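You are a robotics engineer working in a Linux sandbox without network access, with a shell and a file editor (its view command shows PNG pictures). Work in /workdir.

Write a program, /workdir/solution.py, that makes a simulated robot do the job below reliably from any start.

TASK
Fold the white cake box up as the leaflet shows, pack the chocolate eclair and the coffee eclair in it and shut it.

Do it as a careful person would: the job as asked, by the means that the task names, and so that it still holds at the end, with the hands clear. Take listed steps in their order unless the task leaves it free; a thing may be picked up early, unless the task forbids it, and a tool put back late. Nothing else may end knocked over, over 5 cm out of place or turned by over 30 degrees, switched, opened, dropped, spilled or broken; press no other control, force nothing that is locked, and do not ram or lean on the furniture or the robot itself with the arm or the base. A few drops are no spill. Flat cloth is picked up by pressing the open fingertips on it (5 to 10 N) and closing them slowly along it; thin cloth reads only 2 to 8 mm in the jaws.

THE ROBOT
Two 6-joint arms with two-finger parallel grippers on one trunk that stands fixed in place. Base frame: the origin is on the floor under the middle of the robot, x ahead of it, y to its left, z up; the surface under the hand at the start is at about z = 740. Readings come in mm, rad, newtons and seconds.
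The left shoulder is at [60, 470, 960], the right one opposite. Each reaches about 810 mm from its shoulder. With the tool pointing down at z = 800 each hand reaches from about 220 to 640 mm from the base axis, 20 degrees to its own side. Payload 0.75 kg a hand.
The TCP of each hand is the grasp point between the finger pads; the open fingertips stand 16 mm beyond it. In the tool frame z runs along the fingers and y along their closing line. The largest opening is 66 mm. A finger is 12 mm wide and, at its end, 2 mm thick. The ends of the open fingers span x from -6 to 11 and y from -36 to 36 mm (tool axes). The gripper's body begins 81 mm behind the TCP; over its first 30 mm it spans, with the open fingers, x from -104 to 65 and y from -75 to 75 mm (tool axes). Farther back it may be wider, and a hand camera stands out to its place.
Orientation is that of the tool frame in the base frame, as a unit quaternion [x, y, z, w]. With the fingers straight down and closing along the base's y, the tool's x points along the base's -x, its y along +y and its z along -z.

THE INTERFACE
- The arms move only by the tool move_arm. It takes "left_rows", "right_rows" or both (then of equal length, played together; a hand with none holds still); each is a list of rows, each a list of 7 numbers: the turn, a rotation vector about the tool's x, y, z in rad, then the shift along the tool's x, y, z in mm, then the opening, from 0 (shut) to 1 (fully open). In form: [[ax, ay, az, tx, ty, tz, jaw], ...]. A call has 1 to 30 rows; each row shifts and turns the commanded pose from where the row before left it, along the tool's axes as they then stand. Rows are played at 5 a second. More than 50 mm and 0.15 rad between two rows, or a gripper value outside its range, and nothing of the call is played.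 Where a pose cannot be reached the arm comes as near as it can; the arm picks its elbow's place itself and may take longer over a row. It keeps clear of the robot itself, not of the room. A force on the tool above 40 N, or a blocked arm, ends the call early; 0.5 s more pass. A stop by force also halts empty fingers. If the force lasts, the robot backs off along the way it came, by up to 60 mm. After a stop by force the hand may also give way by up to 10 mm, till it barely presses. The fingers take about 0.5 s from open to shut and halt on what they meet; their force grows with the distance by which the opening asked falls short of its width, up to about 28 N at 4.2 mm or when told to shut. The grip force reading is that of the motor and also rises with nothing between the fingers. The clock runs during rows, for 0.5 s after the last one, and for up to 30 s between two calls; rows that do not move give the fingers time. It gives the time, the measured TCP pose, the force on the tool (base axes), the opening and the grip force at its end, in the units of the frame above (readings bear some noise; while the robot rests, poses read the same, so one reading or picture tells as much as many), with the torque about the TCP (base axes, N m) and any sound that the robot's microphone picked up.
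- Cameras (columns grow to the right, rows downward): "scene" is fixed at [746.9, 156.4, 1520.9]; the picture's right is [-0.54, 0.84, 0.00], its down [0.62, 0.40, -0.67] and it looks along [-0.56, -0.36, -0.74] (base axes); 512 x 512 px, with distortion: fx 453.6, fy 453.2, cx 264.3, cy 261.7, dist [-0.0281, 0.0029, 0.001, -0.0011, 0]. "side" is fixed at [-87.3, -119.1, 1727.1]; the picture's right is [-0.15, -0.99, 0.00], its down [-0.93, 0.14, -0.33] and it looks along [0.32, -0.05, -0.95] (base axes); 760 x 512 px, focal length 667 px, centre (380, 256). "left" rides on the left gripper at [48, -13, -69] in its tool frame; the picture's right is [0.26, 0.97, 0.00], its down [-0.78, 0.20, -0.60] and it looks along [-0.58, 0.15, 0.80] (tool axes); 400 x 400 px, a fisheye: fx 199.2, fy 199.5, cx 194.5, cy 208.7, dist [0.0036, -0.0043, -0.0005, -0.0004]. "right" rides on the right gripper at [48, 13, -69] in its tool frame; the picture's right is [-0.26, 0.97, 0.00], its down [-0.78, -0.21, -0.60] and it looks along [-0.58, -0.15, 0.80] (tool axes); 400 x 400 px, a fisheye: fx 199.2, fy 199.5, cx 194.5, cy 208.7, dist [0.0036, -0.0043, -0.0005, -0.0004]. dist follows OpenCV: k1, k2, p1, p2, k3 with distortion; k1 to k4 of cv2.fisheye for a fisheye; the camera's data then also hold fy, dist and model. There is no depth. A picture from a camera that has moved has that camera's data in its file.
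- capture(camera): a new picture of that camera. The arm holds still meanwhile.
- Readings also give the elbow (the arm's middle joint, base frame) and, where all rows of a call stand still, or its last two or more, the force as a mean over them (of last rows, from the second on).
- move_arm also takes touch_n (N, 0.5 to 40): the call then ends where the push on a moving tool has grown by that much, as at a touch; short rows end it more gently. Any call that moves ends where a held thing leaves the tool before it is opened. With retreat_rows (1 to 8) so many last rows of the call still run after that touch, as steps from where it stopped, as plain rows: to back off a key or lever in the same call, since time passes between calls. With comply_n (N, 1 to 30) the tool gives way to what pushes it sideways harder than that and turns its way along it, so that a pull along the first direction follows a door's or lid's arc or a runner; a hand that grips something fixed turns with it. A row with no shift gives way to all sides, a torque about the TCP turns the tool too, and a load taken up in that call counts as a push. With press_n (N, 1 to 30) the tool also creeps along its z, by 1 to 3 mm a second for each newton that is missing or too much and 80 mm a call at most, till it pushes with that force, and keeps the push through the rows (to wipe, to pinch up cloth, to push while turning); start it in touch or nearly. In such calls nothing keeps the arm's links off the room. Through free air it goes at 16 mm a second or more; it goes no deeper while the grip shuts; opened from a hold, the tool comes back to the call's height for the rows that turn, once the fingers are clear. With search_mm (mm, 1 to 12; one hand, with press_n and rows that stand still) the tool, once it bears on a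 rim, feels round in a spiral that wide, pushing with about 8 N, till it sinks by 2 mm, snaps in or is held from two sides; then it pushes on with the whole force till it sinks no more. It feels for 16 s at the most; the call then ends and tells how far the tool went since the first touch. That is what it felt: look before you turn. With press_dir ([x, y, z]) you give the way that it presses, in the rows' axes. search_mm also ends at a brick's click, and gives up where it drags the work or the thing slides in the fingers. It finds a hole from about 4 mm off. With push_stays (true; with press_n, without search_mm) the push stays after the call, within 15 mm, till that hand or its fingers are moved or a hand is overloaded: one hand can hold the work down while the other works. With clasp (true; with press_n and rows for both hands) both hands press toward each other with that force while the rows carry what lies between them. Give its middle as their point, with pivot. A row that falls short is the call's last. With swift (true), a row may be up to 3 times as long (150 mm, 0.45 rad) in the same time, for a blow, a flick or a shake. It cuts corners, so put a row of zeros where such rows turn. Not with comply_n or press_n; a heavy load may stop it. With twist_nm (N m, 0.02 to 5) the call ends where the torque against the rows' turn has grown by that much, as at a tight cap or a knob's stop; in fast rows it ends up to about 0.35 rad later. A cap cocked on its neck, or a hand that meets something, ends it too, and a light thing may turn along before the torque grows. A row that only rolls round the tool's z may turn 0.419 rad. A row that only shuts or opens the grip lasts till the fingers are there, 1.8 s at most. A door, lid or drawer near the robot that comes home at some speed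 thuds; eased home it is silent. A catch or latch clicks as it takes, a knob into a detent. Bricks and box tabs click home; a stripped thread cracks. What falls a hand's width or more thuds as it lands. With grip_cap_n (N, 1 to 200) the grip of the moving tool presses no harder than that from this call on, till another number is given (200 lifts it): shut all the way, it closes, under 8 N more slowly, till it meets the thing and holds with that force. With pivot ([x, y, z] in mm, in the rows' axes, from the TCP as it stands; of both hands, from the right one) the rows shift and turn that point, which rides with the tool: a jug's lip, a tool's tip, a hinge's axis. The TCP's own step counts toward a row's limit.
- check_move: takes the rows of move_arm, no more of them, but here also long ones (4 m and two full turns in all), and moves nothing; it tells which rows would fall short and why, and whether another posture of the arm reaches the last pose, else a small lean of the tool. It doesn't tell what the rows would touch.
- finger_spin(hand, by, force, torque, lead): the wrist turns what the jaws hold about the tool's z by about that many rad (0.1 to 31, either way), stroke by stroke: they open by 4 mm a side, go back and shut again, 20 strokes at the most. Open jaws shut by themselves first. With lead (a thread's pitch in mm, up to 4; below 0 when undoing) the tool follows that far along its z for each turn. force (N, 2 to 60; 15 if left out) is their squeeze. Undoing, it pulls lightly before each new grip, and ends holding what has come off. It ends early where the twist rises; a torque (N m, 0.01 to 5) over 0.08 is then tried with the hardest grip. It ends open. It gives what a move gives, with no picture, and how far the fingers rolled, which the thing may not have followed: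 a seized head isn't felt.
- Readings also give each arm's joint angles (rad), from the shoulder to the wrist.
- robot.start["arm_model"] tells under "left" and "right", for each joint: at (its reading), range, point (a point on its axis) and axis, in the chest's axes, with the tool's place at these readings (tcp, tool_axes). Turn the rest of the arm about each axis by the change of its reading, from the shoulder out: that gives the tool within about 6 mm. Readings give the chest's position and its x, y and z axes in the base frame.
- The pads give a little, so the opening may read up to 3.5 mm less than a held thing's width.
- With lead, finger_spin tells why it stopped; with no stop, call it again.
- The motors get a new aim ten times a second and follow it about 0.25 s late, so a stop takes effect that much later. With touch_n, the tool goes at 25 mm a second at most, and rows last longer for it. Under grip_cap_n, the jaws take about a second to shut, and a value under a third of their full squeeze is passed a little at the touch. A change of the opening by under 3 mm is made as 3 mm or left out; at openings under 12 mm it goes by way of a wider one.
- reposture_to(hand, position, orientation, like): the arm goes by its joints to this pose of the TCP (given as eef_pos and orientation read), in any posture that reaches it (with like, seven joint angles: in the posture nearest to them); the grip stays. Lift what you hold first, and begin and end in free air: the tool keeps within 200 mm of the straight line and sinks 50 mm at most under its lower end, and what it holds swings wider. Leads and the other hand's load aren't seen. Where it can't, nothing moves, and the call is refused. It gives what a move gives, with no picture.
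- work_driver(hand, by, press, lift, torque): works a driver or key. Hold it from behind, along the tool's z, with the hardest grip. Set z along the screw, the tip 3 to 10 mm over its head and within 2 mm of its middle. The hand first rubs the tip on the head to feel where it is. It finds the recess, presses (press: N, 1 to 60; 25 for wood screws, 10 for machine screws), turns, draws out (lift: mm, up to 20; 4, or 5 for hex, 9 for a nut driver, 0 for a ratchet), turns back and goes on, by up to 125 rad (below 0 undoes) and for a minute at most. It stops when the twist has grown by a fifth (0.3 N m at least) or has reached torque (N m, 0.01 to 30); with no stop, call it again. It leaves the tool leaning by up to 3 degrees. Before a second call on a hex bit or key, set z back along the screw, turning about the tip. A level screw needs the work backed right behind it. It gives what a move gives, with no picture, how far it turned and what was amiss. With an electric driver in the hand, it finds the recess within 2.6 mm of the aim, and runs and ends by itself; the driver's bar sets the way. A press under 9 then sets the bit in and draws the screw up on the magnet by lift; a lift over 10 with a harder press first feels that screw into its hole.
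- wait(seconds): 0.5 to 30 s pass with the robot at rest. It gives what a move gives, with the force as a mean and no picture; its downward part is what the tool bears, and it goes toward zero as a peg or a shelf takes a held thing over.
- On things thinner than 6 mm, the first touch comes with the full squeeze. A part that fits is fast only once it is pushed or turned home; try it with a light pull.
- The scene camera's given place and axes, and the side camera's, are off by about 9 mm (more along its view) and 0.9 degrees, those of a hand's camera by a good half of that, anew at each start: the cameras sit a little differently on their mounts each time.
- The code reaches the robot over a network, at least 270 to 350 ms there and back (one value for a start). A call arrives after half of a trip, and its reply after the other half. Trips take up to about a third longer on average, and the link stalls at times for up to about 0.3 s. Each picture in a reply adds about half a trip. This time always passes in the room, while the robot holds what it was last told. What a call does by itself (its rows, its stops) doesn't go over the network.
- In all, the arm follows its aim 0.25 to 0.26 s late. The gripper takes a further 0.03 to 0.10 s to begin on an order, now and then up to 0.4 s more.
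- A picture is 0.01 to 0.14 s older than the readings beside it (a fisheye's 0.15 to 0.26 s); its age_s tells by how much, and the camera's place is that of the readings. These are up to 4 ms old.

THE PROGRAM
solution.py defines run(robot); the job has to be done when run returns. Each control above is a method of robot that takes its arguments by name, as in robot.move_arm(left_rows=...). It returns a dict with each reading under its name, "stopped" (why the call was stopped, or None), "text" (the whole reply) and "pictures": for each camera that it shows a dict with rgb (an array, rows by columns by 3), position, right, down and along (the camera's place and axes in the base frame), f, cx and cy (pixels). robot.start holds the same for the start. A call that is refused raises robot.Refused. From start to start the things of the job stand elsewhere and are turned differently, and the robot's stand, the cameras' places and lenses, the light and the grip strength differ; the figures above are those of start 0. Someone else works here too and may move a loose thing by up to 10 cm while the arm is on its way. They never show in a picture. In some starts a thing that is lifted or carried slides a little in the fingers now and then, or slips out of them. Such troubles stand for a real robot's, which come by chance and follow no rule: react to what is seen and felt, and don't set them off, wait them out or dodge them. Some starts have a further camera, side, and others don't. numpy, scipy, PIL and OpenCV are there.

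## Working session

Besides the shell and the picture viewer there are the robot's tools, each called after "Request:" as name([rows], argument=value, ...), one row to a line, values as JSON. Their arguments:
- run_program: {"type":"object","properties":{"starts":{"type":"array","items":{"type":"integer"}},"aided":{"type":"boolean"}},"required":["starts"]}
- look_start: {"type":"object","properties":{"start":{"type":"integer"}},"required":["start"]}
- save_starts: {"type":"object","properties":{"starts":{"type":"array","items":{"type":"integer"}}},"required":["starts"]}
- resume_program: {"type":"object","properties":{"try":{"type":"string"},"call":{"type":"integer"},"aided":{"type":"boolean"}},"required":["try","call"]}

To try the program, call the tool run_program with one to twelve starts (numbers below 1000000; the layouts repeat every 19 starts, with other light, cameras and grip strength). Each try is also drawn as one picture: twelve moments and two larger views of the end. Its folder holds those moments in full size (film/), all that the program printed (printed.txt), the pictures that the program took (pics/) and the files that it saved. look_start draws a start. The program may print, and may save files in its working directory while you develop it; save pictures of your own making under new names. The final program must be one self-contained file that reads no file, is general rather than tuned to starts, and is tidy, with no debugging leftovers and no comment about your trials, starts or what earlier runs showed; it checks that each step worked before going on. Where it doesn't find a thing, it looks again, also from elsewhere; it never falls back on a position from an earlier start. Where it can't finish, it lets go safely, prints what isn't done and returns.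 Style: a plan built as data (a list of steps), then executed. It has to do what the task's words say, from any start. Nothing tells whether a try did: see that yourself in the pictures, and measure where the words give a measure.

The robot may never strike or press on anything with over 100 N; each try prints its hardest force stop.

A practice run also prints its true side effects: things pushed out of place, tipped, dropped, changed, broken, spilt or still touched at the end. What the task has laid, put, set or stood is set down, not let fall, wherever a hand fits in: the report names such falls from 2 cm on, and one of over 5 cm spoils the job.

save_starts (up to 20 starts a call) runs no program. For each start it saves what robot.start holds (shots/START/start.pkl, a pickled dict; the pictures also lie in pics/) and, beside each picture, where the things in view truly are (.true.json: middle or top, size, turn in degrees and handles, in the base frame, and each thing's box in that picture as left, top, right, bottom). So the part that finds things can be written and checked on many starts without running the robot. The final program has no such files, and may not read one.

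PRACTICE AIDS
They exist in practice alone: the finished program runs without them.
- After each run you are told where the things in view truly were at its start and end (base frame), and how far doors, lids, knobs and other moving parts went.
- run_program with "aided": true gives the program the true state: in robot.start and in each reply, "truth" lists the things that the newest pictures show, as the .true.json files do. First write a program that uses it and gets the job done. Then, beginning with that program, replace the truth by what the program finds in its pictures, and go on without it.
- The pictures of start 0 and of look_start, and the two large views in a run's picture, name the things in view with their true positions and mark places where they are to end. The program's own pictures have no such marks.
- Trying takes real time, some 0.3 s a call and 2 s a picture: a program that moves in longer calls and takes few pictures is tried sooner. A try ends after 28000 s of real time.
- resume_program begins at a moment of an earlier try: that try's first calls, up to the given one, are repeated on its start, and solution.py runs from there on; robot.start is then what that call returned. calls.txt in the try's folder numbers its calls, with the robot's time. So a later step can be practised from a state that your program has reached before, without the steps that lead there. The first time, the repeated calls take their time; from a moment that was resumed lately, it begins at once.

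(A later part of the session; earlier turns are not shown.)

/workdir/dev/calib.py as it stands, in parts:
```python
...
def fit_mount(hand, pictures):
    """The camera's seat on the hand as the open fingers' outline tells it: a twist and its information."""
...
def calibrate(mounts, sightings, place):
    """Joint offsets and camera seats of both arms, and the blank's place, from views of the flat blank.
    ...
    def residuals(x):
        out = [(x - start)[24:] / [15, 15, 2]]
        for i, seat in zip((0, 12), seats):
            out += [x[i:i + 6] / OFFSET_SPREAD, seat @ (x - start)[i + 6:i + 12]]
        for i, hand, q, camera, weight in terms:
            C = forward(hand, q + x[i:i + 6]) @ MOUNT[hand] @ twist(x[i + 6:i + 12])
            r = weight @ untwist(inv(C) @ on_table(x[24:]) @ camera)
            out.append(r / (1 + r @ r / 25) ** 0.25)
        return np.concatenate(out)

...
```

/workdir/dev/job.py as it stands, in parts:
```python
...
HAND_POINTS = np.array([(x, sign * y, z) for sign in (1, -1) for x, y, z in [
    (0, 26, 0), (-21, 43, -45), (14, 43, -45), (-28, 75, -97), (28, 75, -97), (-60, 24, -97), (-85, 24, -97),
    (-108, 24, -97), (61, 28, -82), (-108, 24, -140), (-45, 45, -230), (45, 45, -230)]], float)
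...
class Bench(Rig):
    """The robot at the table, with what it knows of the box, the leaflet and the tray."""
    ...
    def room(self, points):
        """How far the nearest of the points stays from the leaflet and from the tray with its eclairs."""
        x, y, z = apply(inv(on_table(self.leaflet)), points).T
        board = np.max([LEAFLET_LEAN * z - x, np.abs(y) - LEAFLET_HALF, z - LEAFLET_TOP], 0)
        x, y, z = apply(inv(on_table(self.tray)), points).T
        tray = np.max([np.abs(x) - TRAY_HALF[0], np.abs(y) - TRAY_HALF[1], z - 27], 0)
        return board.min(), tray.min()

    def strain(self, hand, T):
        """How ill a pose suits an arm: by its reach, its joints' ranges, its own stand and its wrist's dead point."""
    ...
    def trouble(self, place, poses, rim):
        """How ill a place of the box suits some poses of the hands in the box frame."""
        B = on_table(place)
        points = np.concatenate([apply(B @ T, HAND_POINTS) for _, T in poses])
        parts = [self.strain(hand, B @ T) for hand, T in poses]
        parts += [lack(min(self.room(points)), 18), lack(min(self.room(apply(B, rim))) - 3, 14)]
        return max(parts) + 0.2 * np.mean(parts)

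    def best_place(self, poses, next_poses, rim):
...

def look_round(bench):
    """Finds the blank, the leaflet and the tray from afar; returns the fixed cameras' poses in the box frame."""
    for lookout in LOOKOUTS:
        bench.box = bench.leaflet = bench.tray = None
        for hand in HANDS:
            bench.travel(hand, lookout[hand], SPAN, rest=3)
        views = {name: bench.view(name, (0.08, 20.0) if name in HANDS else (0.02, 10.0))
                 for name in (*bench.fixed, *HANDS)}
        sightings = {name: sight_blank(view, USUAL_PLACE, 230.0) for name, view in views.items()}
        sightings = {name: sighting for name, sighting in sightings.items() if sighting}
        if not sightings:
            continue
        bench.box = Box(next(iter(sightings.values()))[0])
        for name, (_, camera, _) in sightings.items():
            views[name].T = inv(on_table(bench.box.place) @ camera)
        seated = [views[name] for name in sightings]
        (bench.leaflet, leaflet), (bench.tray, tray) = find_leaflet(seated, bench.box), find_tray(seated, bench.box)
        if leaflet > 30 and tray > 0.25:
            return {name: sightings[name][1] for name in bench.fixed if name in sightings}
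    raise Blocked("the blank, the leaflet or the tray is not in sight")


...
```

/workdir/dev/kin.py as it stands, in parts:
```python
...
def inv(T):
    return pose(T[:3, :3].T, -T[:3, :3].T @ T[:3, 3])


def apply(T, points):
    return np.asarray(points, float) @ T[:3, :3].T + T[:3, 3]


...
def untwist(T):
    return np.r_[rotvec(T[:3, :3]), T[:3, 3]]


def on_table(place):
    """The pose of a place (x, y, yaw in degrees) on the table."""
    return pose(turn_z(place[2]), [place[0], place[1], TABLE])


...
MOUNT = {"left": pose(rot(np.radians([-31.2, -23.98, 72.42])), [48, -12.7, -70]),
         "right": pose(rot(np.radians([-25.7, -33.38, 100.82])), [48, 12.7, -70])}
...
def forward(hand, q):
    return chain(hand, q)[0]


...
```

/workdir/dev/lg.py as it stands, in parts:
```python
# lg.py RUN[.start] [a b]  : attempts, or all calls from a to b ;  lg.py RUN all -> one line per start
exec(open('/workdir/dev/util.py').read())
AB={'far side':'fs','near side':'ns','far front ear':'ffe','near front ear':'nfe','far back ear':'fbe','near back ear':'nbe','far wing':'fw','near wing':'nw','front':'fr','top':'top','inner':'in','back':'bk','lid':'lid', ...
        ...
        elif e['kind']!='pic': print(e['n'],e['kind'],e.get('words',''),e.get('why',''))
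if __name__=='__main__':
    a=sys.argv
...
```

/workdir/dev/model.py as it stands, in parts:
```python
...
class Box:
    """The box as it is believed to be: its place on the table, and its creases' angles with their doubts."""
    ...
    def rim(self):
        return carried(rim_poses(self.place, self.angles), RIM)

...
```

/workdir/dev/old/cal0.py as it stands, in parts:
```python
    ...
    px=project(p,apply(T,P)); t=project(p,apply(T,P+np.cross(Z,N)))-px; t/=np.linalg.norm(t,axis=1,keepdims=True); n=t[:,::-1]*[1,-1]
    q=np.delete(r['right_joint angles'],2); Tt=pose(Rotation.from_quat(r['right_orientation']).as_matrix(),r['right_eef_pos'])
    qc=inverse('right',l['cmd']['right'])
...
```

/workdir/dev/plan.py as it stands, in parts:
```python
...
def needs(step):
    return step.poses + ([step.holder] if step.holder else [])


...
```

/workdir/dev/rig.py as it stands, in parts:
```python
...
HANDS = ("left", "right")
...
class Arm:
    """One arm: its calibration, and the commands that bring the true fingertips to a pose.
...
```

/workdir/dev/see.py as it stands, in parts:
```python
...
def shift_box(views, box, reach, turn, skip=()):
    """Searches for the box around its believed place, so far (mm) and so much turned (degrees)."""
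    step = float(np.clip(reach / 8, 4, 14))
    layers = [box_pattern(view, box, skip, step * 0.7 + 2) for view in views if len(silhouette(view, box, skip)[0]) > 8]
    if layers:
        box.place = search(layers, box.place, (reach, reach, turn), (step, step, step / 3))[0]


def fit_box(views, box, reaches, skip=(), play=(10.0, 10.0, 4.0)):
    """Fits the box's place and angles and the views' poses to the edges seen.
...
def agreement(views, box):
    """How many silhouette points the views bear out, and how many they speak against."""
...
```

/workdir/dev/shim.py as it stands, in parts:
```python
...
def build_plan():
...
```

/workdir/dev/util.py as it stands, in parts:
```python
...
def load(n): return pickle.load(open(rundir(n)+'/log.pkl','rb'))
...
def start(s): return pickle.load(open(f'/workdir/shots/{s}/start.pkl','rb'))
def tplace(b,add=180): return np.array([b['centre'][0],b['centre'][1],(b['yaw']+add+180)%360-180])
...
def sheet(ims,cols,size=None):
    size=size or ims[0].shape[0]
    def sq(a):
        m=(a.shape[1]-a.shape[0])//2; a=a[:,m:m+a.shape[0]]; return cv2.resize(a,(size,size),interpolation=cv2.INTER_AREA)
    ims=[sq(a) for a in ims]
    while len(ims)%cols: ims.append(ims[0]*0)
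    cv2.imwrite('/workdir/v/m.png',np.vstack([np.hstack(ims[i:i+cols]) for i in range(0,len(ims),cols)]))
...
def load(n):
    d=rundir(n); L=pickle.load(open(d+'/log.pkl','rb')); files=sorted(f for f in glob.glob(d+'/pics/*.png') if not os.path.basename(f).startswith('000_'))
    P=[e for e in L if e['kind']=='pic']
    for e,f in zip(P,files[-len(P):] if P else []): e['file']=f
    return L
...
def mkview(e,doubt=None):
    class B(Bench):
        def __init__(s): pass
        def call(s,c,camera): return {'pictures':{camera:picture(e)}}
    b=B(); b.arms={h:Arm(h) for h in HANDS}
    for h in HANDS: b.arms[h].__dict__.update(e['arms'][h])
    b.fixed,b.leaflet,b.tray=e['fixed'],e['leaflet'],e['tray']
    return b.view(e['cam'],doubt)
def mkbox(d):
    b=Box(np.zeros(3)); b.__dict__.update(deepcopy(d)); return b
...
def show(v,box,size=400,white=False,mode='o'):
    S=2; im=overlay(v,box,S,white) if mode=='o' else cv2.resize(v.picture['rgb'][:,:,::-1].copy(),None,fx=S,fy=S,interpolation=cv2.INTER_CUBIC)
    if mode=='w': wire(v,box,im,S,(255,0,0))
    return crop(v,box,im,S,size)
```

Request:
run_program(starts=[2,5,7,12], aided=true)

```text
start 2: the program ran to its end; ended at 1062 s after 513 calls; force stops 0; side effects: none; picture: runs/069_start2/film.png
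truly, at the start (base frame, mm): white cake box middle [349.0, -236.0, 741.0], turned -177.0 degrees; chocolate eclair middle [478.0, 201.0, 756.0], turned -105.0 degrees; white cake box inside top [349.0, -238.0, 743.0], turned -177.0 degrees; coffee eclair middle [458.0, 127.0, 756.0], turned -105.0 degrees; white cake box left side middle [455.0, -230.0, 741.0], turned to 0.0 degrees (shut 90.0, open 0.0); white cake box left back ear middle [461.0, -341.0, 741.0], turned to 0.0 degrees (shut 90.0, open 0.0); white cake box back wall middle [355.0, -347.0, 741.0], turned to -0.0 degrees (shut 90.0, open 0.0); white cake box left front ear middle [448.0, -118.0, 741.0], turned to -0.0 degrees (shut 90.0, open 0.0); cake box leaflet middle [674.0, -267.0, 873.0], turned -89.0 degrees; white cake box front wall middle [343.0, -125.0, 741.0], turned to -0.0 degrees (shut 90.0, open 0.0); small baking tray middle [468.0, 164.0, 745.0], turned -105.0 degrees; white cake box right side middle [243.0, -242.0, 741.0], turned to 0.0 degrees (shut 90.0, open 0.0); white cake box left lid wing middle [457.0, -451.0, 741.0], turned to 0.0 degrees (shut 90.0, open 0.0); white cake box wall top middle [341.0, -97.0, 741.0], turned to -0.0 degrees (shut 90.0, open 0.0); white cake box right back ear middle [249.0, -352.0, 741.0], turned to 0.0 degrees (shut 90.0, open 0.0); white cake box lid middle [361.0, -453.0, 741.0], turned to 0.0 degrees (shut 90.0, open 0.0)
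truly, at the end (base frame, mm): white cake box middle [376.0, -200.0, 742.0], turned -175.0 degrees; chocolate eclair middle [478.0, 201.0, 756.0], turned -105.0 degrees; white cake box inside top [376.0, -202.0, 743.0], turned -175.0 degrees; coffee eclair middle [458.0, 127.0, 756.0], turned -105.0 degrees; white cake box right lid wing middle [300.0, -428.0, 742.0], turned to 0.2 degrees (shut 90.0, open 0.0); white cake box lid middle [395.0, -416.0, 741.0], turned to 0.0 degrees (shut 90.0, open 0.0); white cake box lid flap middle [404.0, -517.0, 741.0], turned to 0.0 degrees (shut 90.0, open 0.0); white cake box right back ear middle [324.0, -293.0, 771.0], turned to 78.9 degrees (shut 90.0, open 0.0); white cake box back wall middle [386.0, -311.0, 741.0], turned to 0.0 degrees (shut 90.0, open 0.0); white cake box left lid wing middle [491.0, -411.0, 742.0], turned to 0.1 degrees (shut 90.0, open 0.0); white cake box left back ear middle [441.0, -282.0, 769.0], turned to 80.2 degrees (shut 90.0, open 0.0); white cake box right side middle [290.0, -208.0, 766.0], turned to 79.0 degrees (shut 90.0, open 0.0); white cake box left side middle [460.0, -192.0, 766.0], turned to 82.4 degrees (shut 90.0, open 0.0); white cake box right front ear middle [307.0, -109.0, 771.0], turned to 63.1 degrees (shut 90.0, open 0.0); small baking tray middle [468.0, 164.0, 745.0], turned -105.0 degrees
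truly, parts that move: white cake box left side turns from 90 (shut) to 0 (open) degrees: 0 at the start, 0 to 142.3 on the way, 82.4 at the end; white cake box left back ear turns from 90 (shut) to 0 (open) degrees: 0 at the start, -13 to 136.9 on the way, 80.2 at the end; white cake box back wall turns from 90 (shut) to 0 (open) degrees: -0 at the start, -1.5 to 0.1 on the way, 0 at the end; white cake box left front ear turns from 90 (shut) to 0 (open) degrees: -0 at the start, -12.7 to 130.2 on the way, 76.3 at the end; white cake box front wall turns from 90 (shut) to 0 (open) degrees: -0 at the start, -0.1 to 1.3 on the way, -0 at the end; white cake box right side turns from 90 (shut) to 0 (open) degrees: 0 at the start, 0 to 141.6 on the way, 79 at the end; white cake box left lid wing turns from 90 (shut) to 0 (open) degrees: 0 at the start, 0 to 0.1 on the way, 0.1 at the end; white cake box wall top turns from 90 (shut) to 0 (open) degrees: -0 at the start, -0 to 62.5 on the way, 33.9 at the end
Not done: lift the inner wall's edge; raise the front wall; roll the inner wall into its slots; stand the lid's far wing up; stand the lid's near wing up; stand the lid's flap up; set the back ears square; lift the lid off the table; raise the back wall; pack the first eclair; pack the second eclair; shut the lid

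start 5: the program ran to its end; ended at 517 s after 271 calls; force stops 0; side effects: none; picture: runs/069_start5/film.png
truly, at the start (base frame, mm): white cake box middle [456.0, -298.0, 741.0], turned -176.0 degrees; chocolate eclair middle [453.0, 111.0, 756.0], turned -146.0 degrees; white cake box inside top [456.0, -299.0, 743.0], turned -176.0 degrees; coffee eclair middle [390.0, 68.0, 756.0], turned -146.0 degrees; white cake box right side middle [350.0, -306.0, 741.0], turned to 0.0 degrees (shut 90.0, open 0.0); white cake box back wall middle [465.0, -409.0, 741.0], turned to -0.0 degrees (shut 90.0, open 0.0); white cake box front wall middle [448.0, -187.0, 741.0], turned to -0.0 degrees (shut 90.0, open 0.0); white cake box right back ear middle [359.0, -416.0, 741.0], turned to 0.0 degrees (shut 90.0, open 0.0); white cake box left side middle [562.0, -290.0, 741.0], turned to 0.0 degrees (shut 90.0, open 0.0); white cake box right front ear middle [342.0, -194.0, 741.0], turned to -0.0 degrees (shut 90.0, open 0.0); white cake box wall top middle [446.0, -159.0, 741.0], turned to -0.0 degrees (shut 90.0, open 0.0); small baking tray middle [422.0, 90.0, 745.0], turned -146.0 degrees; white cake box left back ear middle [570.0, -400.0, 741.0], turned to 0.0 degrees (shut 90.0, open 0.0); white cake box inner wall middle [444.0, -132.0, 741.0], turned to 0.0 degrees (shut 90.0, open 0.0); white cake box left front ear middle [554.0, -178.0, 741.0], turned to -0.0 degrees (shut 90.0, open 0.0); white cake box lid middle [473.0, -514.0, 741.0], turned to 0.0 degrees (shut 90.0, open 0.0)
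truly, at the end (base frame, mm): white cake box middle [436.0, -297.0, 741.0], turned -176.0 degrees; chocolate eclair middle [453.0, 111.0, 756.0], turned -146.0 degrees; white cake box inside top [437.0, -298.0, 743.0], turned -176.0 degrees; coffee eclair middle [390.0, 68.0, 756.0], turned -146.0 degrees; white cake box right back ear middle [338.0, -414.0, 742.0], turned to 0.1 degrees (shut 90.0, open 0.0); white cake box right lid wing middle [356.0, -523.0, 742.0], turned to -0.0 degrees (shut 90.0, open 0.0); white cake box back wall middle [444.0, -408.0, 741.0], turned to 0.0 degrees (shut 90.0, open 0.0); white cake box right side middle [331.0, -304.0, 741.0], turned to -0.0 degrees (shut 90.0, open 0.0); white cake box lid middle [451.0, -513.0, 742.0], turned to -0.0 degrees (shut 90.0, open 0.0); white cake box lid flap middle [458.0, -615.0, 741.0], turned to -0.0 degrees (shut 90.0, open 0.0); white cake box left lid wing middle [547.0, -510.0, 742.0], turned to 0.1 degrees (shut 90.0, open 0.0); white cake box left back ear middle [550.0, -400.0, 742.0], turned to 0.5 degrees (shut 90.0, open 0.0); white cake box right front ear middle [323.0, -192.0, 742.0], turned to 0.1 degrees (shut 90.0, open 0.0); white cake box left side middle [542.0, -289.0, 742.0], turned to 0.1 degrees (shut 90.0, open 0.0); white cake box front wall middle [429.0, -186.0, 742.0], turned to 0.0 degrees (shut 90.0, open 0.0); white cake box wall top middle [427.0, -158.0, 742.0], turned to 0.0 degrees (shut 90.0, open 0.0)
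truly, parts that move: white cake box right side turns from 90 (shut) to 0 (open) degrees: 0 at the start, 0 to 0 on the way, -0 at the end; white cake box back wall turns from 90 (shut) to 0 (open) degrees: -0 at the start, -0 to 0.1 on the way, 0 at the end; white cake box front wall turns from 90 (shut) to 0 (open) degrees: -0 at the start, -0 to 0.1 on the way, 0 at the end; white cake box right back ear turns from 90 (shut) to 0 (open) degrees: 0 at the start, 0 to 0.2 on the way, 0.1 at the end; white cake box left side turns from 90 (shut) to 0 (open) degrees: 0 at the start, 0 to 0.1 on the way, 0.1 at the end; white cake box right front ear turns from 90 (shut) to 0 (open) degrees: -0 at the start, -0 to 0.1 on the way, 0.1 at the end; white cake box wall top turns from 90 (shut) to 0 (open) degrees: -0 at the start, -0 to -0 on the way, 0 at the end; white cake box left back ear turns from 90 (shut) to 0 (open) degrees: 0 at the start, 0 to 0.5 on the way, 0.5 at the end
Not done: stand the far side wall up; stand the near side wall up; fold the far back ear in; fold the near back ear in; fold the far front ear in; fold the near front ear in; lift the inner wall's edge; raise the front wall; roll the inner wall into its slots; stand the lid's far wing up; stand the lid's near wing up; stand the lid's flap up; set the back ears square; lift the lid off the table; raise the back wall; pack the first eclair; pack the second eclair; shut the lid

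start 7: the program ran to its end; ended at 1038 s after 522 calls; force stops 0; side effects: none; picture: runs/069_start7/film.png
truly, at the start (base frame, mm): white cake box middle [360.0, -211.0, 741.0], turned 177.0 degrees; chocolate eclair middle [443.0, 222.0, 756.0], turned -145.0 degrees; white cake box inside top [360.0, -212.0, 743.0], turned 177.0 degrees; coffee eclair middle [381.0, 179.0, 756.0], turned -145.0 degrees; white cake box right front ear middle [261.0, -92.0, 741.0], turned to -0.0 degrees (shut 90.0, open 0.0); white cake box right side middle [254.0, -204.0, 741.0], turned to 0.0 degrees (shut 90.0, open 0.0); small baking tray middle [412.0, 201.0, 745.0], turned -145.0 degrees; white cake box front wall middle [367.0, -99.0, 741.0], turned to -0.0 degrees (shut 90.0, open 0.0); white cake box wall top middle [369.0, -72.0, 741.0], turned to -0.0 degrees (shut 90.0, open 0.0); white cake box inner wall middle [370.0, -44.0, 741.0], turned to 0.0 degrees (shut 90.0, open 0.0); white cake box right back ear middle [248.0, -315.0, 741.0], turned to 0.0 degrees (shut 90.0, open 0.0); white cake box left front ear middle [473.0, -105.0, 741.0], turned to -0.0 degrees (shut 90.0, open 0.0); white cake box back wall middle [354.0, -322.0, 741.0], turned to -0.0 degrees (shut 90.0, open 0.0); white cake box left side middle [466.0, -217.0, 741.0], turned to 0.0 degrees (shut 90.0, open 0.0); cake box leaflet middle [609.0, -202.0, 873.0], turned -100.0 degrees; white cake box left back ear middle [460.0, -327.0, 741.0], turned to 0.0 degrees (shut 90.0, open 0.0)
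truly, at the end (base frame, mm): white cake box middle [361.0, -199.0, 741.0], turned 179.0 degrees; chocolate eclair middle [443.0, 222.0, 756.0], turned -145.0 degrees; white cake box inside top [361.0, -200.0, 743.0], turned 179.0 degrees; coffee eclair middle [381.0, 179.0, 756.0], turned -145.0 degrees; white cake box right lid wing middle [260.0, -417.0, 742.0], turned to 0.1 degrees (shut 90.0, open 0.0); white cake box lid flap middle [354.0, -517.0, 742.0], turned to 0.0 degrees (shut 90.0, open 0.0); white cake box lid middle [356.0, -416.0, 742.0], turned to -0.2 degrees (shut 90.0, open 0.0); white cake box right back ear middle [300.0, -284.0, 770.0], turned to 82.7 degrees (shut 90.0, open 0.0); white cake box left lid wing middle [452.0, -421.0, 742.0], turned to 0.1 degrees (shut 90.0, open 0.0); white cake box back wall middle [358.0, -310.0, 742.0], turned to 0.1 degrees (shut 90.0, open 0.0); white cake box left back ear middle [415.0, -286.0, 768.0], turned to 84.3 degrees (shut 90.0, open 0.0); white cake box right side middle [275.0, -197.0, 766.0], turned to 80.7 degrees (shut 90.0, open 0.0); white cake box left side middle [444.0, -200.0, 766.0], turned to 84.7 degrees (shut 90.0, open 0.0); small baking tray middle [412.0, 201.0, 745.0], turned -145.0 degrees
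truly, parts that move: white cake box right front ear turns from 90 (shut) to 0 (open) degrees: -0 at the start, -13 to 0.8 on the way, 0.6 at the end; white cake box right side turns from 90 (shut) to 0 (open) degrees: 0 at the start, 0 to 140.8 on the way, 80.7 at the end; white cake box front wall turns from 90 (shut) to 0 (open) degrees: -0 at the start, -0 to 0.8 on the way, 0.3 at the end; white cake box wall top turns from 90 (shut) to 0 (open) degrees: -0 at the start, -0.1 to -0 on the way, -0 at the end; white cake box inner wall turns from 90 (shut) to 0 (open) degrees: 0 at the start, 0 to 0 on the way, -0 at the end; white cake box right back ear turns from 90 (shut) to 0 (open) degrees: 0 at the start, -13 to 140.1 on the way, 82.7 at the end; white cake box left front ear turns from 90 (shut) to 0 (open) degrees: -0 at the start, -13.1 to 125.1 on the way, 59.4 at the end; white cake box back wall turns from 90 (shut) to 0 (open) degrees: -0 at the start, -1 to 0.6 on the way, 0.1 at the end
Not done: fold the near front ear in; lift the inner wall's edge; raise the front wall; roll the inner wall into its slots; stand the lid's far wing up; stand the lid's near wing up; stand the lid's flap up; set the back ears square; lift the lid off the table; raise the back wall; pack the first eclair; pack the second eclair; shut the lid

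start 12: the program ran to its end; ended at 232 s after 94 calls; force stops 0; side effects: none; picture: runs/069_start12/film.png
truly, at the start (base frame, mm): white cake box middle [284.0, -47.0, 741.0], turned -173.0 degrees; chocolate eclair middle [365.0, 324.0, 756.0], turned -164.0 degrees; white cake box inside top [284.0, -49.0, 743.0], turned -173.0 degrees; coffee eclair middle [292.0, 302.0, 756.0], turned -164.0 degrees; white cake box front wall middle [271.0, 63.0, 741.0], turned to -0.0 degrees (shut 90.0, open 0.0); white cake box wall top middle [267.0, 91.0, 741.0], turned to -0.0 degrees (shut 90.0, open 0.0); white cake box left side middle [389.0, -35.0, 741.0], turned to -0.0 degrees (shut 90.0, open 0.0); white cake box right side middle [178.0, -60.0, 741.0], turned to -0.0 degrees (shut 90.0, open 0.0); white cake box left front ear middle [376.0, 77.0, 741.0], turned to -0.0 degrees (shut 90.0, open 0.0); white cake box inner wall middle [264.0, 118.0, 741.0], turned to 0.0 degrees (shut 90.0, open 0.0); white cake box right front ear middle [165.0, 52.0, 741.0], turned to -0.0 degrees (shut 90.0, open 0.0); white cake box back wall middle [297.0, -158.0, 741.0], turned to -0.0 degrees (shut 90.0, open 0.0); small baking tray middle [328.0, 313.0, 745.0], turned -164.0 degrees; white cake box left back ear middle [402.0, -145.0, 741.0], turned to 0.0 degrees (shut 90.0, open 0.0); white cake box right back ear middle [191.0, -169.0, 741.0], turned to 0.0 degrees (shut 90.0, open 0.0); cake box leaflet middle [578.0, -92.0, 873.0], turned -85.0 degrees
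truly, at the end (base frame, mm): white cake box middle [284.0, -47.0, 741.0], turned -173.0 degrees; chocolate eclair middle [365.0, 324.0, 756.0], turned -164.0 degrees; white cake box inside top [284.0, -49.0, 743.0], turned -173.0 degrees; coffee eclair middle [292.0, 302.0, 756.0], turned -164.0 degrees; white cake box lid flap middle [321.0, -364.0, 741.0], turned to 0.0 degrees (shut 90.0, open 0.0); small baking tray middle [328.0, 313.0, 745.0], turned -164.0 degrees; white cake box right lid wing middle [214.0, -277.0, 741.0], turned to 0.0 degrees (shut 90.0, open 0.0); white cake box lid middle [309.0, -263.0, 741.0], turned to 0.0 degrees (shut 90.0, open 0.0); white cake box left lid wing middle [405.0, -255.0, 741.0], turned to 0.0 degrees (shut 90.0, open 0.0); white cake box back wall middle [297.0, -158.0, 741.0], turned to -0.0 degrees (shut 90.0, open 0.0); white cake box right back ear middle [191.0, -169.0, 741.0], turned to 0.0 degrees (shut 90.0, open 0.0); white cake box left back ear middle [402.0, -145.0, 741.0], turned to 0.0 degrees (shut 90.0, open 0.0); white cake box inner wall middle [264.0, 118.0, 741.0], turned to 0.0 degrees (shut 90.0, open 0.0)
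truly, parts that move: white cake box front wall turns from 90 (shut) to 0 (open) degrees: -0 at the start, -0 to -0 on the way, -0 at the end; white cake box wall top turns from 90 (shut) to 0 (open) degrees: -0 at the start, -0 to -0 on the way, -0 at the end; white cake box left side turns from 90 (shut) to 0 (open) degrees: -0 at the start, -0 to -0 on the way, -0 at the end; white cake box right side turns from 90 (shut) to 0 (open) degrees: -0 at the start, -0 to -0 on the way, -0 at the end; white cake box left front ear turns from 90 (shut) to 0 (open) degrees: -0 at the start, -0 to -0 on the way, -0 at the end; white cake box inner wall turns from 90 (shut) to 0 (open) degrees: 0 at the start, 0 to 0 on the way, 0 at the end; white cake box right front ear turns from 90 (shut) to 0 (open) degrees: -0 at the start, -0 to -0 on the way, -0 at the end; white cake box back wall turns from 90 (shut) to 0 (open) degrees: -0 at the start, -0 to -0 on the way, -0 at the end
find the things and calibrate: the left hand's camera saw too little of the blank
find the things and calibrate: the left hand's camera saw too little of the blank
find the things and calibrate: the left hand's camera saw too little of the blank
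Not done: find the things and calibrate; stand the far side wall up; stand the near side wall up; fold the far back ear in; fold the near back ear in; fold the far front ear in; fold the near front ear in; lift the inner wall's edge; raise the front wall; roll the inner wall into its slots; stand the lid's far wing up; stand the lid's near wing up; stand the lid's flap up; set the back ears square; lift the lid off the table; raise the back wall; pack the first eclair; pack the second eclair; shut the lid
```

```bash
cd /workdir/dev && python lg.py 69 all | cut -c1-120
```

```text
== /069_start12
[0] 0s 0.0 find the things and calibr |  | 306,-55,8    the left hand's camera saw too little of the blank
[33] 84s 0.1 find the things and calibr |  | 306,-55,8    the left hand's camera saw too little of the blank
[64] 159s 0.2 find the things and calibr |  | 306,-55,8    the left hand's camera saw too little of the blank
== s/069_start2
[0] 0s 0.0 find the things and calibr |  | 341,-227,3    OK
[39] 86s 1.0 stand the far side wall up |  | 334,-228,4    
[64] 130s 1.1 stand the far side wall up | fs=13 | 324,-230,5 e3   
[82] 164s 1.2 stand the far side wall up | fs=30 | 317,-232,5    
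[96] 194s 1.3 stand the far side wall up | fs=43 | 311,-233,5 e3   
[111] 228s 1.4 stand the far side wall up | fs=84 | 309,-236,6 e3   OK
[137] 287s 2.0 stand the near side wall u | ns=14 | 396,-186,3    
[158] 324s 2.1 stand the near side wall u | ns=30 | 398,-186,2    
[173] 355s 2.2 stand the near side wall u | ns=41 | 400,-185,2    
[188] 385s 2.3 stand the near side wall u | ns=84 | 397,-185,3 e5   OK
[209] 440s 3.0 fold the far back ear in | fs=82 fbe=81 | 398,-186,3 e11   OK
[229] 487s 4.0 fold the near back ear in | ns=79 nbe=80 | 398,-186,3 e6   OK
[275] 577s 5.0 fold the far front ear in | ffe=77 | 374,-159,4 e3   OK
[296] 627s 6.0 fold the near front ear in | nfe=64 | 374,-159,4 e4   OK
[316] 677s 7.0 lift the inner wall's edge |  | 374,-162,4    
[341] 730s 7.1 lift the inner wall's edge | top=11 | 373,-167,4    
[360] 766s 7.2 lift the inner wall's edge | top=19 | 372,-173,4    
[379] 802s 7.3 lift the inner wall's edge | top=26 | 371,-176,4    
[397] 837s 7.4 lift the inner wall's edge | top=29 | 371,-178,4 e3   
[416] 874s 7.5 lift the inner wall's edge |  | 369,-184,5    
[435] 911s 7.6 lift the inner wall's edge | top=34 | 369,-185,5    
[454] 947s 7.7 lift the inner wall's edge |  | 368,-188,5    
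[473] 984s 7.8 lift the inner wall's edge |  | 367,-190,5    
[491] 1019s 7.9 lift the inner wall's edge |  | 367,-191,5    
== s/069_start5
[0] 0s 0.0 find the things and calibr |  | 482,-297,3    OK
[39] 90s 1.0 stand the far side wall up |  | 481,-297,3 e6   
[65] 134s 1.1 stand the far side wall up |  | 478,-297,3    
[83] 168s 1.2 stand the far side wall up |  | 477,-296,3 e3   
[101] 202s 1.3 stand the far side wall up |  | 478,-296,3 e4   
[119] 236s 1.4 stand the far side wall up |  | 479,-296,3 e5   
[137] 270s 1.5 stand the far side wall up |  | 477,-296,3 e5   
[155] 304s 1.6 stand the far side wall up |  | 477,-296,3 e3   
[173] 338s 1.7 stand the far side wall up |  | 469,-296,2    
[192] 372s 1.8 stand the far side wall up |  | 467,-296,3 e4   
[211] 408s 1.9 stand the far side wall up |  | 467,-296,3 e4   
[229] 442s 1.10 stand the far side wall up |  | 463,-296,3    
[248] 477s 1.11 stand the far side wall up |  | 462,-296,3 e3   
== s/069_start7
[0] 0s 0.0 find the things and calibr |  | 366,-201,-5    OK
[39] 88s 1.0 stand the far side wall up |  | 366,-199,-5    
[65] 132s 1.1 stand the far side wall up | fs=8 | 362,-198,-5    
[84] 167s 1.2 stand the far side wall up | fs=14 | 352,-196,-4    
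[103] 202s 1.3 stand the far side wall up | fs=30 | 352,-196,-4 e3   
[119] 235s 1.4 stand the far side wall up | fs=41 | 350,-194,-3    
[134] 266s 1.5 stand the far side wall up | fs=84 | 353,-196,-2 e3   OK
[161] 325s 2.0 stand the near side wall u | ns=15 | 404,-156,-10 e6   
[198] 385s 2.1 stand the near side wall u | ns=31 | 400,-156,-9 e6   
[236] 446s 2.2 stand the near side wall u | ns=42 | 401,-153,-9 e6   
[272] 506s 2.3 stand the near side wall u | ns=84 | 397,-156,-8 e6   OK
[311] 586s 3.0 fold the far back ear in | fs=82 fbe=85 | 377,-169,-3 e7   OK
[358] 686s 4.0 fold the near back ear in | fs=85 ns=81 nbe=83 | 378,-150,-3    OK
[405] 778s 5.0 fold the far front ear in | ffe=59 | 357,-161,2 e7 s1  OK
[455] 880s 6.0 fold the near front ear in |  | 370,-188,-3 e7   
[476] 930s 6.1 fold the near front ear in |  | 370,-188,-3 e8   
[494] 974s 6.2 fold the near front ear in |  | 370,-189,-3 e6   
```

```bash
cd /workdir/dev && python lg.py 69.5 69 80 | cut -c1-120; cat > cal.py <<'EOF'
exec(open('/workdir/dev/util.py').read())
def replay(run,verbose=True):
    L=load(run); end=[e['n'] for e in L if e['kind'] in('acted','blocked')][0]
    P=[e for e in L if e['kind']=='pic' and e['n']<=end]; true=tplace(L[0]['truth']['box']) if 'box' in L[0]['truth'] else None
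    H=[e for e in P if any('survey' in s for s in e['stack']) and not any('observe' in s or 'look_round' in s for s in e['stack'])]
    place=H[0]['box']['place']; mounts={};sightings=[];ims=[]
    for hand in HANDS[::-1]:
        shots=[(mkview(e,(0.08,20.0)),e['arms'][hand]['q']) for e in H if e['cam']==hand]
        mounts[hand]=fit_mount(hand,[v.picture for v,_ in shots])
        if verbose: print(hand,'mount',np.degrees(mounts[hand][0][:3]),mounts[hand][0][3:])
        for v,q in shots:
            box=Box(place); shift_box([v],box,90,15); inf=fit_box([v],box,(12,6,3,2),play=(.01,.01,.01)); g=agreement([v],box)
            ims.append(show(v,box,300))
            if verbose: print('  ',box.place,g)
            if g[0]>70 and g[1]<0.2*g[0]: sightings.append((hand,q,inv(v.T@on_table(box.place)),inf))
    return mounts,sightings,place,true,ims
if __name__=='__main__':
    for r in sys.argv[1:]:
        m,s,place,true,ims=replay(r); sheet(ims,5)
        arms,p=calibrate(m,s,place); print(r,'prior',place,'fit',p,'true',true)
        for h in HANDS: print(h,np.degrees(arms[h][0]),untwist(inv(MOUNT[h])@arms[h][1])*[57,57,57,1,1,1])
EOF
python cal.py 69.5 69.12
```

```text
69 land:1231 r 101,-1,0 e-3,-1,-3 w66 F-17,-5,4    
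70 land:1232 r 102,-1,0 e-3,-1,-3 w66 F-16,-4,8    
71 lift_edge:1249 r 94,-2,-0 e0,-2,-4 w66 F25,4,-4    
72 lift_edge:1250 r 93,-2,-2 e-1,-2,-3 w66 F21,5,-5    
73 lift_edge:1251    
74 lift_edge:1252 r 92,-2,-2 e-0,-1,-3 w54 F4,0,14  484,-296,3  
75 lift_edge:1253 r 89,-2,8 e-4,-1,-5 w52 F9,2,13  482,-296,3  
76 lift_edge:1254 r 87,-1,12 e-4,-0,-4 w51 F6,1,12    
77 let_wall_go:1238 r 104,0,24 e-1,1,-1 w66 F-17,-4,2  478,-297,3  
78 inspect:963 r 103,0,113 e-1,1,-2 w66 F2,0,-6    
79 inspect:963 r 94,1,116 e-1,1,1 w66 F11,2,-4    
right mount [-0.   0.1 -0.2] [ 6.4  0.7 -6. ]
   [ 449.6 -288.9    2.2] (148, 0)
   [ 457.1 -292.7   -0.3] (88, 0)
   [ 449.6 -285.2    0.9] (124, 0)
   [ 460.8 -277.7   -0.3] (71, 0)
   [ 449.6 -296.4    0.9] (111, 0)
left mount [ 0.2 -0.1 -0.4] [ -5.7  -1.9 -10.2]
   [ 460.8 -288.9    7.2] (163, 0)
   [ 457.1 -285.2    4.7] (73, 0)
   [ 460.8 -300.2    8.4] (146, 0)
   [ 475.8 -292.7    9.7] (150, 0)
   [ 460.8 -281.4    8.4] (155, 0)
69.5 prior [ 408.3 -292.7    4.7] fit [ 483.7 -295.4    3. ] true [ 456. -298.    4.]
left [ 3.2  0.  -0.6 -6.9 -0.7 -1.8] [  0.4  -0.2  -0.4  -5.5  -1.6 -10.3]
right [ 2.2  0.4 -0.1 -3.3  0.1  0.6] [-0.2  0.  -0.2  6.5  0.4 -5.9]
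right mount [-0.1  0.   0.2] [ -0.5   0.3 -12.1]
   [290.7 -65.9  10.3] (142, 0)
   [298.2 -84.7  19. ] (60, 22)
   [283.2 -58.4  11.5] (104, 0)
   [283.2 -84.7  16.5] (37, 35)
   [286.9 -50.9  11.5] (82, 5)
left mount [ 0.2  0.1 -0.1] [-2.  -0.8 18.7]
   [ 290.7 -122.2    5.3] (99, 68)
   [286.9 -32.2   7.8] (120, 0)
   [286.9 -88.4   0.3] (87, 46)
   [279.4 -39.7   5.3] (180, 2)
   [290.7 -77.2   1.5] (86, 37)
69.12 prior [305.7 -54.7   7.8] fit [282.5 -38.1   7.3] true [284. -47.   7.]
left [-0.7 -0.1  0.3  0.2 -0.   2.1] [ 0.4  0.2 -0.1 -2.1 -0.5 18.7]
right [-0.6  0.5 -1.   3.2 -0.5  1. ] [ -0.3   0.1   0.2  -0.7   0.  -12.1]
```

View /workdir/v/m.png

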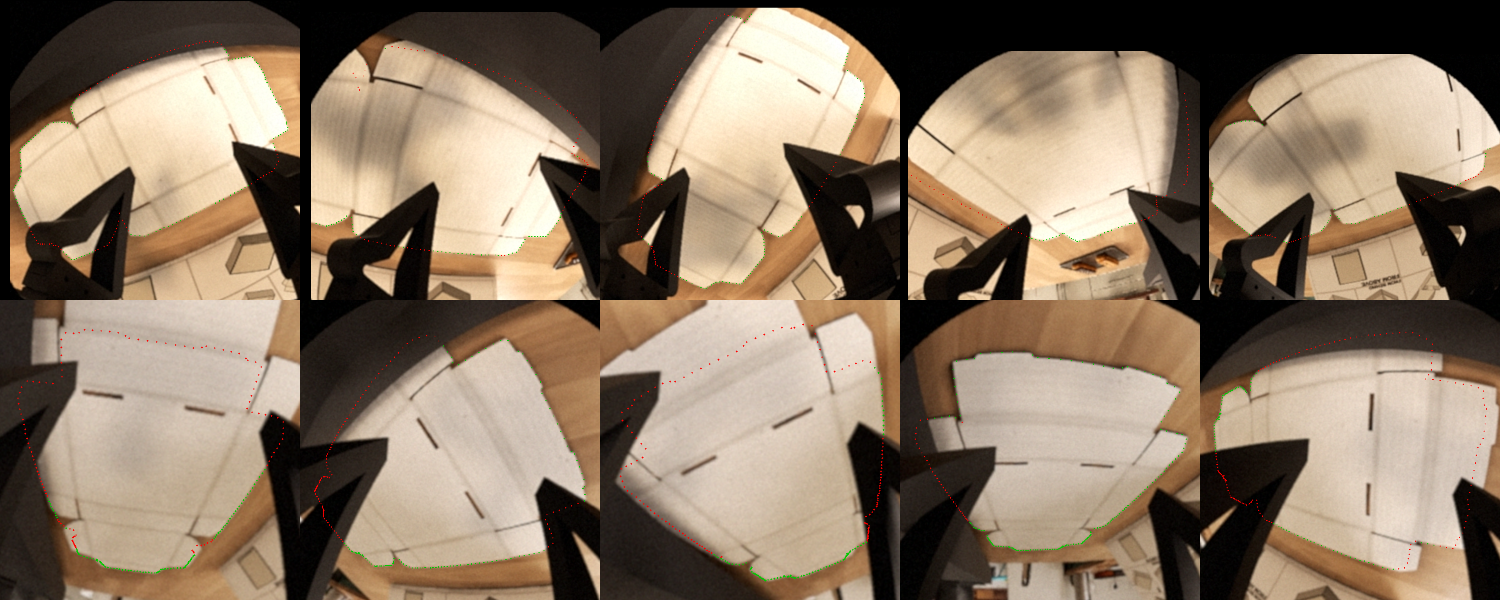

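```bash
cd /workdir/dev && python - <<'EOF'
__name__='x'
exec(open('/workdir/dev/cal.py').read())
def resid(arms,p,s):
    for hand,q,cam,H in s:
        C=forward(hand,q+arms[hand][0])@arms[hand][1]; d=untwist(inv(C)@on_table(p)@cam)
        sd=np.sqrt(np.diag(np.linalg.inv(H)))
        print('  ',hand[0],d*[57,57,57,1,1,1],sd*[57,57,57,1,1,1],np.degrees(q).round())
m,s,place,true,ims=replay('69.5',False); sheet(ims,5)
arms,p=calibrate(m,s,place); resid(arms,p,s)
src=open('calib.py').read().replace('[15, 15, 2]','[.3,.3,.2]'); exec(src)
arms,p=calibrate(m,s,true); print(p); resid(arms,p,s)
for h in HANDS: print(h,np.degrees(arms[h][0]),untwist(inv(MOUNT[h])@arms[h][1])*[57,57,57,1,1,1])
for st in (0,2,5,7,12):
    S=start(st); print(st,S['chest position'],S['arm_model']['right'] if st==55 else '',[np.round(j['point']) for j in S['arm_model']['right']['joints']][:1] if 'joints' in S['arm_model']['right'] else S['arm_model']['right'].keys(), np.round(forward('right',np.delete(S['right_joint angles'],2))[:3,3]-S['right_eef_pos'],1))
EOF
```

```text
   r [ 0.4  0.8  2.2  0.9 32.3  4.5] [0.3 0.2 0.1 1.1 1.4 0.4] [14. 29. 82. 15. 91. 11.]
   r [ -0.9  -0.3   1.9 -18.4  21.    9.5] [0.3 0.2 0.2 1.3 1.6 0.4] [ 19.  11. 119.  15.  58. -40.]
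   r [ 0.9 -0.1  2.  20.8 22.6  4.9] [0.2 0.2 0.1 1.  1.1 0.4] [ 15.  18. 105.  14.  70.  48.]
   r [ -1.2  -1.7   1.  -27.8   3.9   1.3] [1.1 0.3 0.5 1.7 6.3 2.8] [  12.   13.  125.   37.   43. -106.]
   r [ 0.  -1.3  1.6  5.3 20.9 21.1] [0.2 0.1 0.1 0.8 0.8 0.3] [ 20.   9. 126.  -6.  36.  24.]
   l [-0.3 -0.9 -2.7 38.4 -6.6  7.7] [0.1 0.2 0.2 1.  0.7 1. ] [ 62.  53.  41.   2.  81. -29.]
   l [ 0.8 -0.4 -2.9 29.6 24.8 14.6] [0.3 0.2 0.2 0.9 1.4 1.4] [58. 57. 40. 20. 73.  8.]
   l [ -1.1  -0.3  -2.4  27.1 -29.5  -0.8] [0.1 0.2 0.2 0.9 0.6 0.7] [ 62.  55.  42.  -4.  69. -62.]
   l [  0.1   1.1  -2.9  36.6 -14.8   2.1] [0.1 0.1 0.2 0.6 0.6 0.6] [ 62.  47.  66.   1.  34. -29.]
   l [ 1.3 -0.  -2.8  8.2 36.  21.7] [0.2 0.2 0.1 0.7 0.9 0.7] [57. 56. 42. 24. 67. 40.]
[ 456.  -297.9    3.9]
   r [ 0.1  0.1  0.2 -0.9  1.3 -0. ] [0.3 0.2 0.1 1.1 1.4 0.4] [14. 29. 82. 15. 91. 11.]
   r [-0.1  0.1 -0.1 -0.4 -0.6  0.8] [0.3 0.2 0.2 1.3 1.6 0.4] [ 19.  11. 119.  15.  58. -40.]
   r [-0.1  0.1  0.1 -1.1  0.1  0.9] [0.2 0.2 0.1 1.  1.1 0.4] [ 15.  18. 105.  14.  70.  48.]
   r [-0.2  0.1 -0.   0.8 -0.6  0.3] [1.1 0.3 0.5 1.7 6.3 2.8] [  12.   13.  125.   37.   43. -106.]
   r [-0.2 -0.  -0.1  1.   0.2 -0.2] [0.2 0.1 0.1 0.8 0.8 0.3] [ 20.   9. 126.  -6.  36.  24.]
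   l [ 0.  -0.2 -0.3  0.   0.7  0.4] [0.1 0.2 0.2 1.  0.7 1. ] [ 62.  53.  41.   2.  81. -29.]
   l [ 0.1 -0.  -0.1  0.3  0.9 -0.2] [0.3 0.2 0.2 0.9 1.4 1.4] [58. 57. 40. 20. 73.  8.]
   l [ 0.1 -0.4 -0.2  0.2  0.6  0.1] [0.1 0.2 0.2 0.9 0.6 0.7] [ 62.  55.  42.  -4.  69. -62.]
   l [ 0.2  0.2  0.  -0.5 -0.1 -1.2] [0.1 0.1 0.2 0.6 0.6 0.6] [ 62.  47.  66.   1.  34. -29.]
   l [-0.2 -0.3 -0.2  0.6  0.2  0.6] [0.2 0.2 0.1 0.7 0.9 0.7] [57. 56. 42. 24. 67. 40.]
left [ 1.9  0.5 -0.3 -4.8 -1.5 -0.9] [  0.7  -0.3  -0.4  -5.3  -1.1 -10.4]
right [ 0.8  0.4 -0.3 -2.5  0.3 -0.3] [-0.3  0.1 -0.1  6.4  0.3 -5.9]
0 [-0.0, 0.2, 960.0]  dict_keys(['at', 'range', 'point', 'axis', 'slides', 'tcp', 'tool_axes']) [ 0.1  0.1 -0.5]
2 [0.0, -0.1, 960.0]  dict_keys(['at', 'range', 'point', 'axis', 'slides', 'tcp', 'tool_axes']) [0.1 0.1 0.2]
5 [-0.0, -0.2, 960.0]  dict_keys(['at', 'range', 'point', 'axis', 'slides', 'tcp', 'tool_axes']) [ 0.3 -0.3  0.4]
7 [-0.1, 0.1, 960.0]  dict_keys(['at', 'range', 'point', 'axis', 'slides', 'tcp', 'tool_axes']) [ 0.8  0.3 -0.2]
12 [0.1, -0.0, 960.1]  dict_keys(['at', 'range', 'point', 'axis', 'slides', 'tcp', 'tool_axes']) [ 0.3 -0.  -0.6]
```

```bash
cd /workdir/dev && python lg.py 69.7 478 492 | cut -c1-140;  python lg.py 69.7 408 422 | cut -c1-140; python - <<'EOF'
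exec(open('/workdir/dev/util.py').read())
L=load('69.7')
def bench(e):
    st=pickle.loads(e['state']); b=Bench.__new__(Bench); b.__dict__.update(st['d']); b.arms={h:Arm(h) for h in HANDS}
    for h in HANDS: b.arms[h].__dict__.update(st['arms'][h])
    b.box=mkbox(st['box']); return b
plan=build_plan()
for e in L:
    if e['kind']=='attempt' and e['n'] in(161,198,311,358,405,455):
        b=bench(e); s=plan[e['step']]; rim=apply(inv(on_table(b.box.place)),b.box.rim())[::3]
        p=b.best_place(needs(s),needs(plan[e['step']+1]),rim); B=on_table(b.box.place)
        print(e['n'],b.box.place,round(b.trouble(b.box.place,needs(s),rim),2),p,round(b.trouble(p,needs(s),rim),2),np.array([b.strain(h,B@T) for h,T in needs(s)]),np.array(b.room(np.concatenate([apply(B @ T, HAND_POINTS) for _, T in needs(s)]))),np.array(b.room(apply(B,rim))))
print(b.leaflet,b.tray,[np.degrees(a.offsets) for a in b.arms.values()])
print([(e['n'],e['box']['place'].round()) for e in L if e['kind']=='observe'][12:30])
EOF
```

```text
480 OBS ('left',) (97, 236)  -4,5,0 fs:91/85 ns:84/81
481 fold_ear:1354 l -84,127,88 e1,-1,1 w24 F2,-3,4    
482 fold_ear:1355 l -84,127,55 e0,-0,0 w24 F1,-3,4    
483 fold_ear:1357 l -85,127,19 e-1,0,2 w24 F-1,3,5    
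484 fold_ear:1358 l -40,76,23 e-1,0,-1 w24 F-11,17,3    
485 fold_ear:1358 l -45,54,20 e16,8,-2 w24 F3,2,2    
486 fold_ear:1359 l -43,54,18 e17,9,-3 w24 F1,5,2    
487 fold_ear:1360 l -40,95,24 e0,1,1 w24 F12,-16,-8  370,-189,-3  
488 fold_ear:1361 l -40,94,82 e0,0,0 w24 F2,-2,-6    
489 inspect:963 l -41,94,115 e-1,1,0 w24 F1,-1,-7  370,-188,-3  
490 inspect:963 l -42,75,117 e-3,1,2 w24 F-12,17,-0    
410 OBS ('left',) (160, 210)  -4,4,1 fs:90/85 ns:84/81
411 fold_ear:1354 l 85,130,85 e0,3,1 w27 F-11,11,2    
412 fold_ear:1355 l 87,129,54 e1,2,1 w27 F0,-0,5    
413 settle:508 l 85,128,50 e-0,2,-3 w27 F-8,8,4    
414 settle:508 l 85,128,50 e0,1,-3 w27 F-12,13,3    
415 fold_ear:1357 l 87,121,21 e2,-6,6 w27 F-2,1,3 fs=68   
416 fold_ear:1358 l 40,76,23 e2,-0,-0 w24 F-10,16,4 fs=80 ffe=59   
417 fold_ear:1358 l 53,38,28 e-7,-8,5 w25 F-13,17,5 fs=70 ffe=124   
418 fold_ear:1359 l 53,36,28 e-6,-9,5 w25 F-7,9,5  358,-164,0  
419 fold_ear:1360 l 44,47,24 e3,-45,0 w25 F7,-10,-2 r -3,-30,4 e-2,1,1 w50 F1,1,2 fs=82 ffe=106 358,-164,1  STOP  row 4 (left hand): the hel
420 fold_ear:1360 l 41,87,20 e-2,-1,-3 w24 F11,-17,-8 r -3,-31,4 e-3,3,1 w50 F-6,-4,27 fs=86 ffe=47 357,-161,2  
421 fold_ear:1361 l 43,90,75 e-0,2,-6 w24 F-1,-0,-7 fs=83 ffe=59   
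422 inspect:963 l 44,91,111 e1,3,-4 w24 F0,0,-8    
161 [ 396.2 -152.7   -9. ] 0.19 [ 390.  -153.    -9.5] 0.01 [0.  0.  0.  0.  0.1] [ 29.9 102.9] [11.  47.5]
198 [ 394.1 -155.6   -9. ] 0.11 [ 390.  -153.    -9.5] 0.01 [0. 0. 0. 0. 0.] [ 31.4 106.3] [12.5 50.9]
311 [ 374.8 -164.    -3. ] 0.31 [ 369.  -166.    -3.5] 0.0 [0. 0. 0. 0. 0.] [23.3 36.5] [ 9.4 63.8]
358 [ 375.4 -146.    -3. ] 0.31 [ 369.  -144.    -3.5] 0.0 [0. 0. 0. 0. 0.] [117.4  30.3] [ 9.3 49.3]
405 [ 357.8 -165.4    0. ] 0.12 [ 351. -166.    0.] 0.0 [0. 0. 0. 0. 0.] [103.7  37.8] [12.2 60.7]
455 [ 371.  -187.8   -3. ] 0.17 [ 366.  -188.    -3.5] 0.0 [0. 0. 0. 0. 0.] [104.3  47.6] [11.4 81.3]
[ 527.7 -180.2  -10.7] [426.3 209.7  34.3] [array([ 0.7, -0.2,  0.5,  1.2, -3.7,  0.7]), array([-1.8,  0.3, -0.4,  4.5,  0.2,  2.8])]
[(197, array([ 390., -154.,   -9.])), (202, array([ 389., -156.,   -9.])), (217, array([ 397., -152.,   -9.])), (221, array([ 396., -154.,   -9.])), (235, array([ 391., -150.,   -8.])), (240, array([ 390., -150.,   -9.])), (255, array([ 397., -149.,   -9.])), (259, array([ 396., -149.,   -9.])), (271, array([ 392., -151.,   -9.])), (276, array([ 390., -150.,   -9.])), (288, array([ 393., -157.,   -7.])), (292, array([ 393., -154.,   -8.])), (302, array([ 372., -163.,   -3.])), (308, array([ 371., -160.,   -3.])), (315, array([ 380., -171.,   -4.])), (329, array([ 381., -166.,   -3.])), (337, array([ 373., -167.,   -3.])), (349, array([ 379., -144.,   -2.]))]
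```

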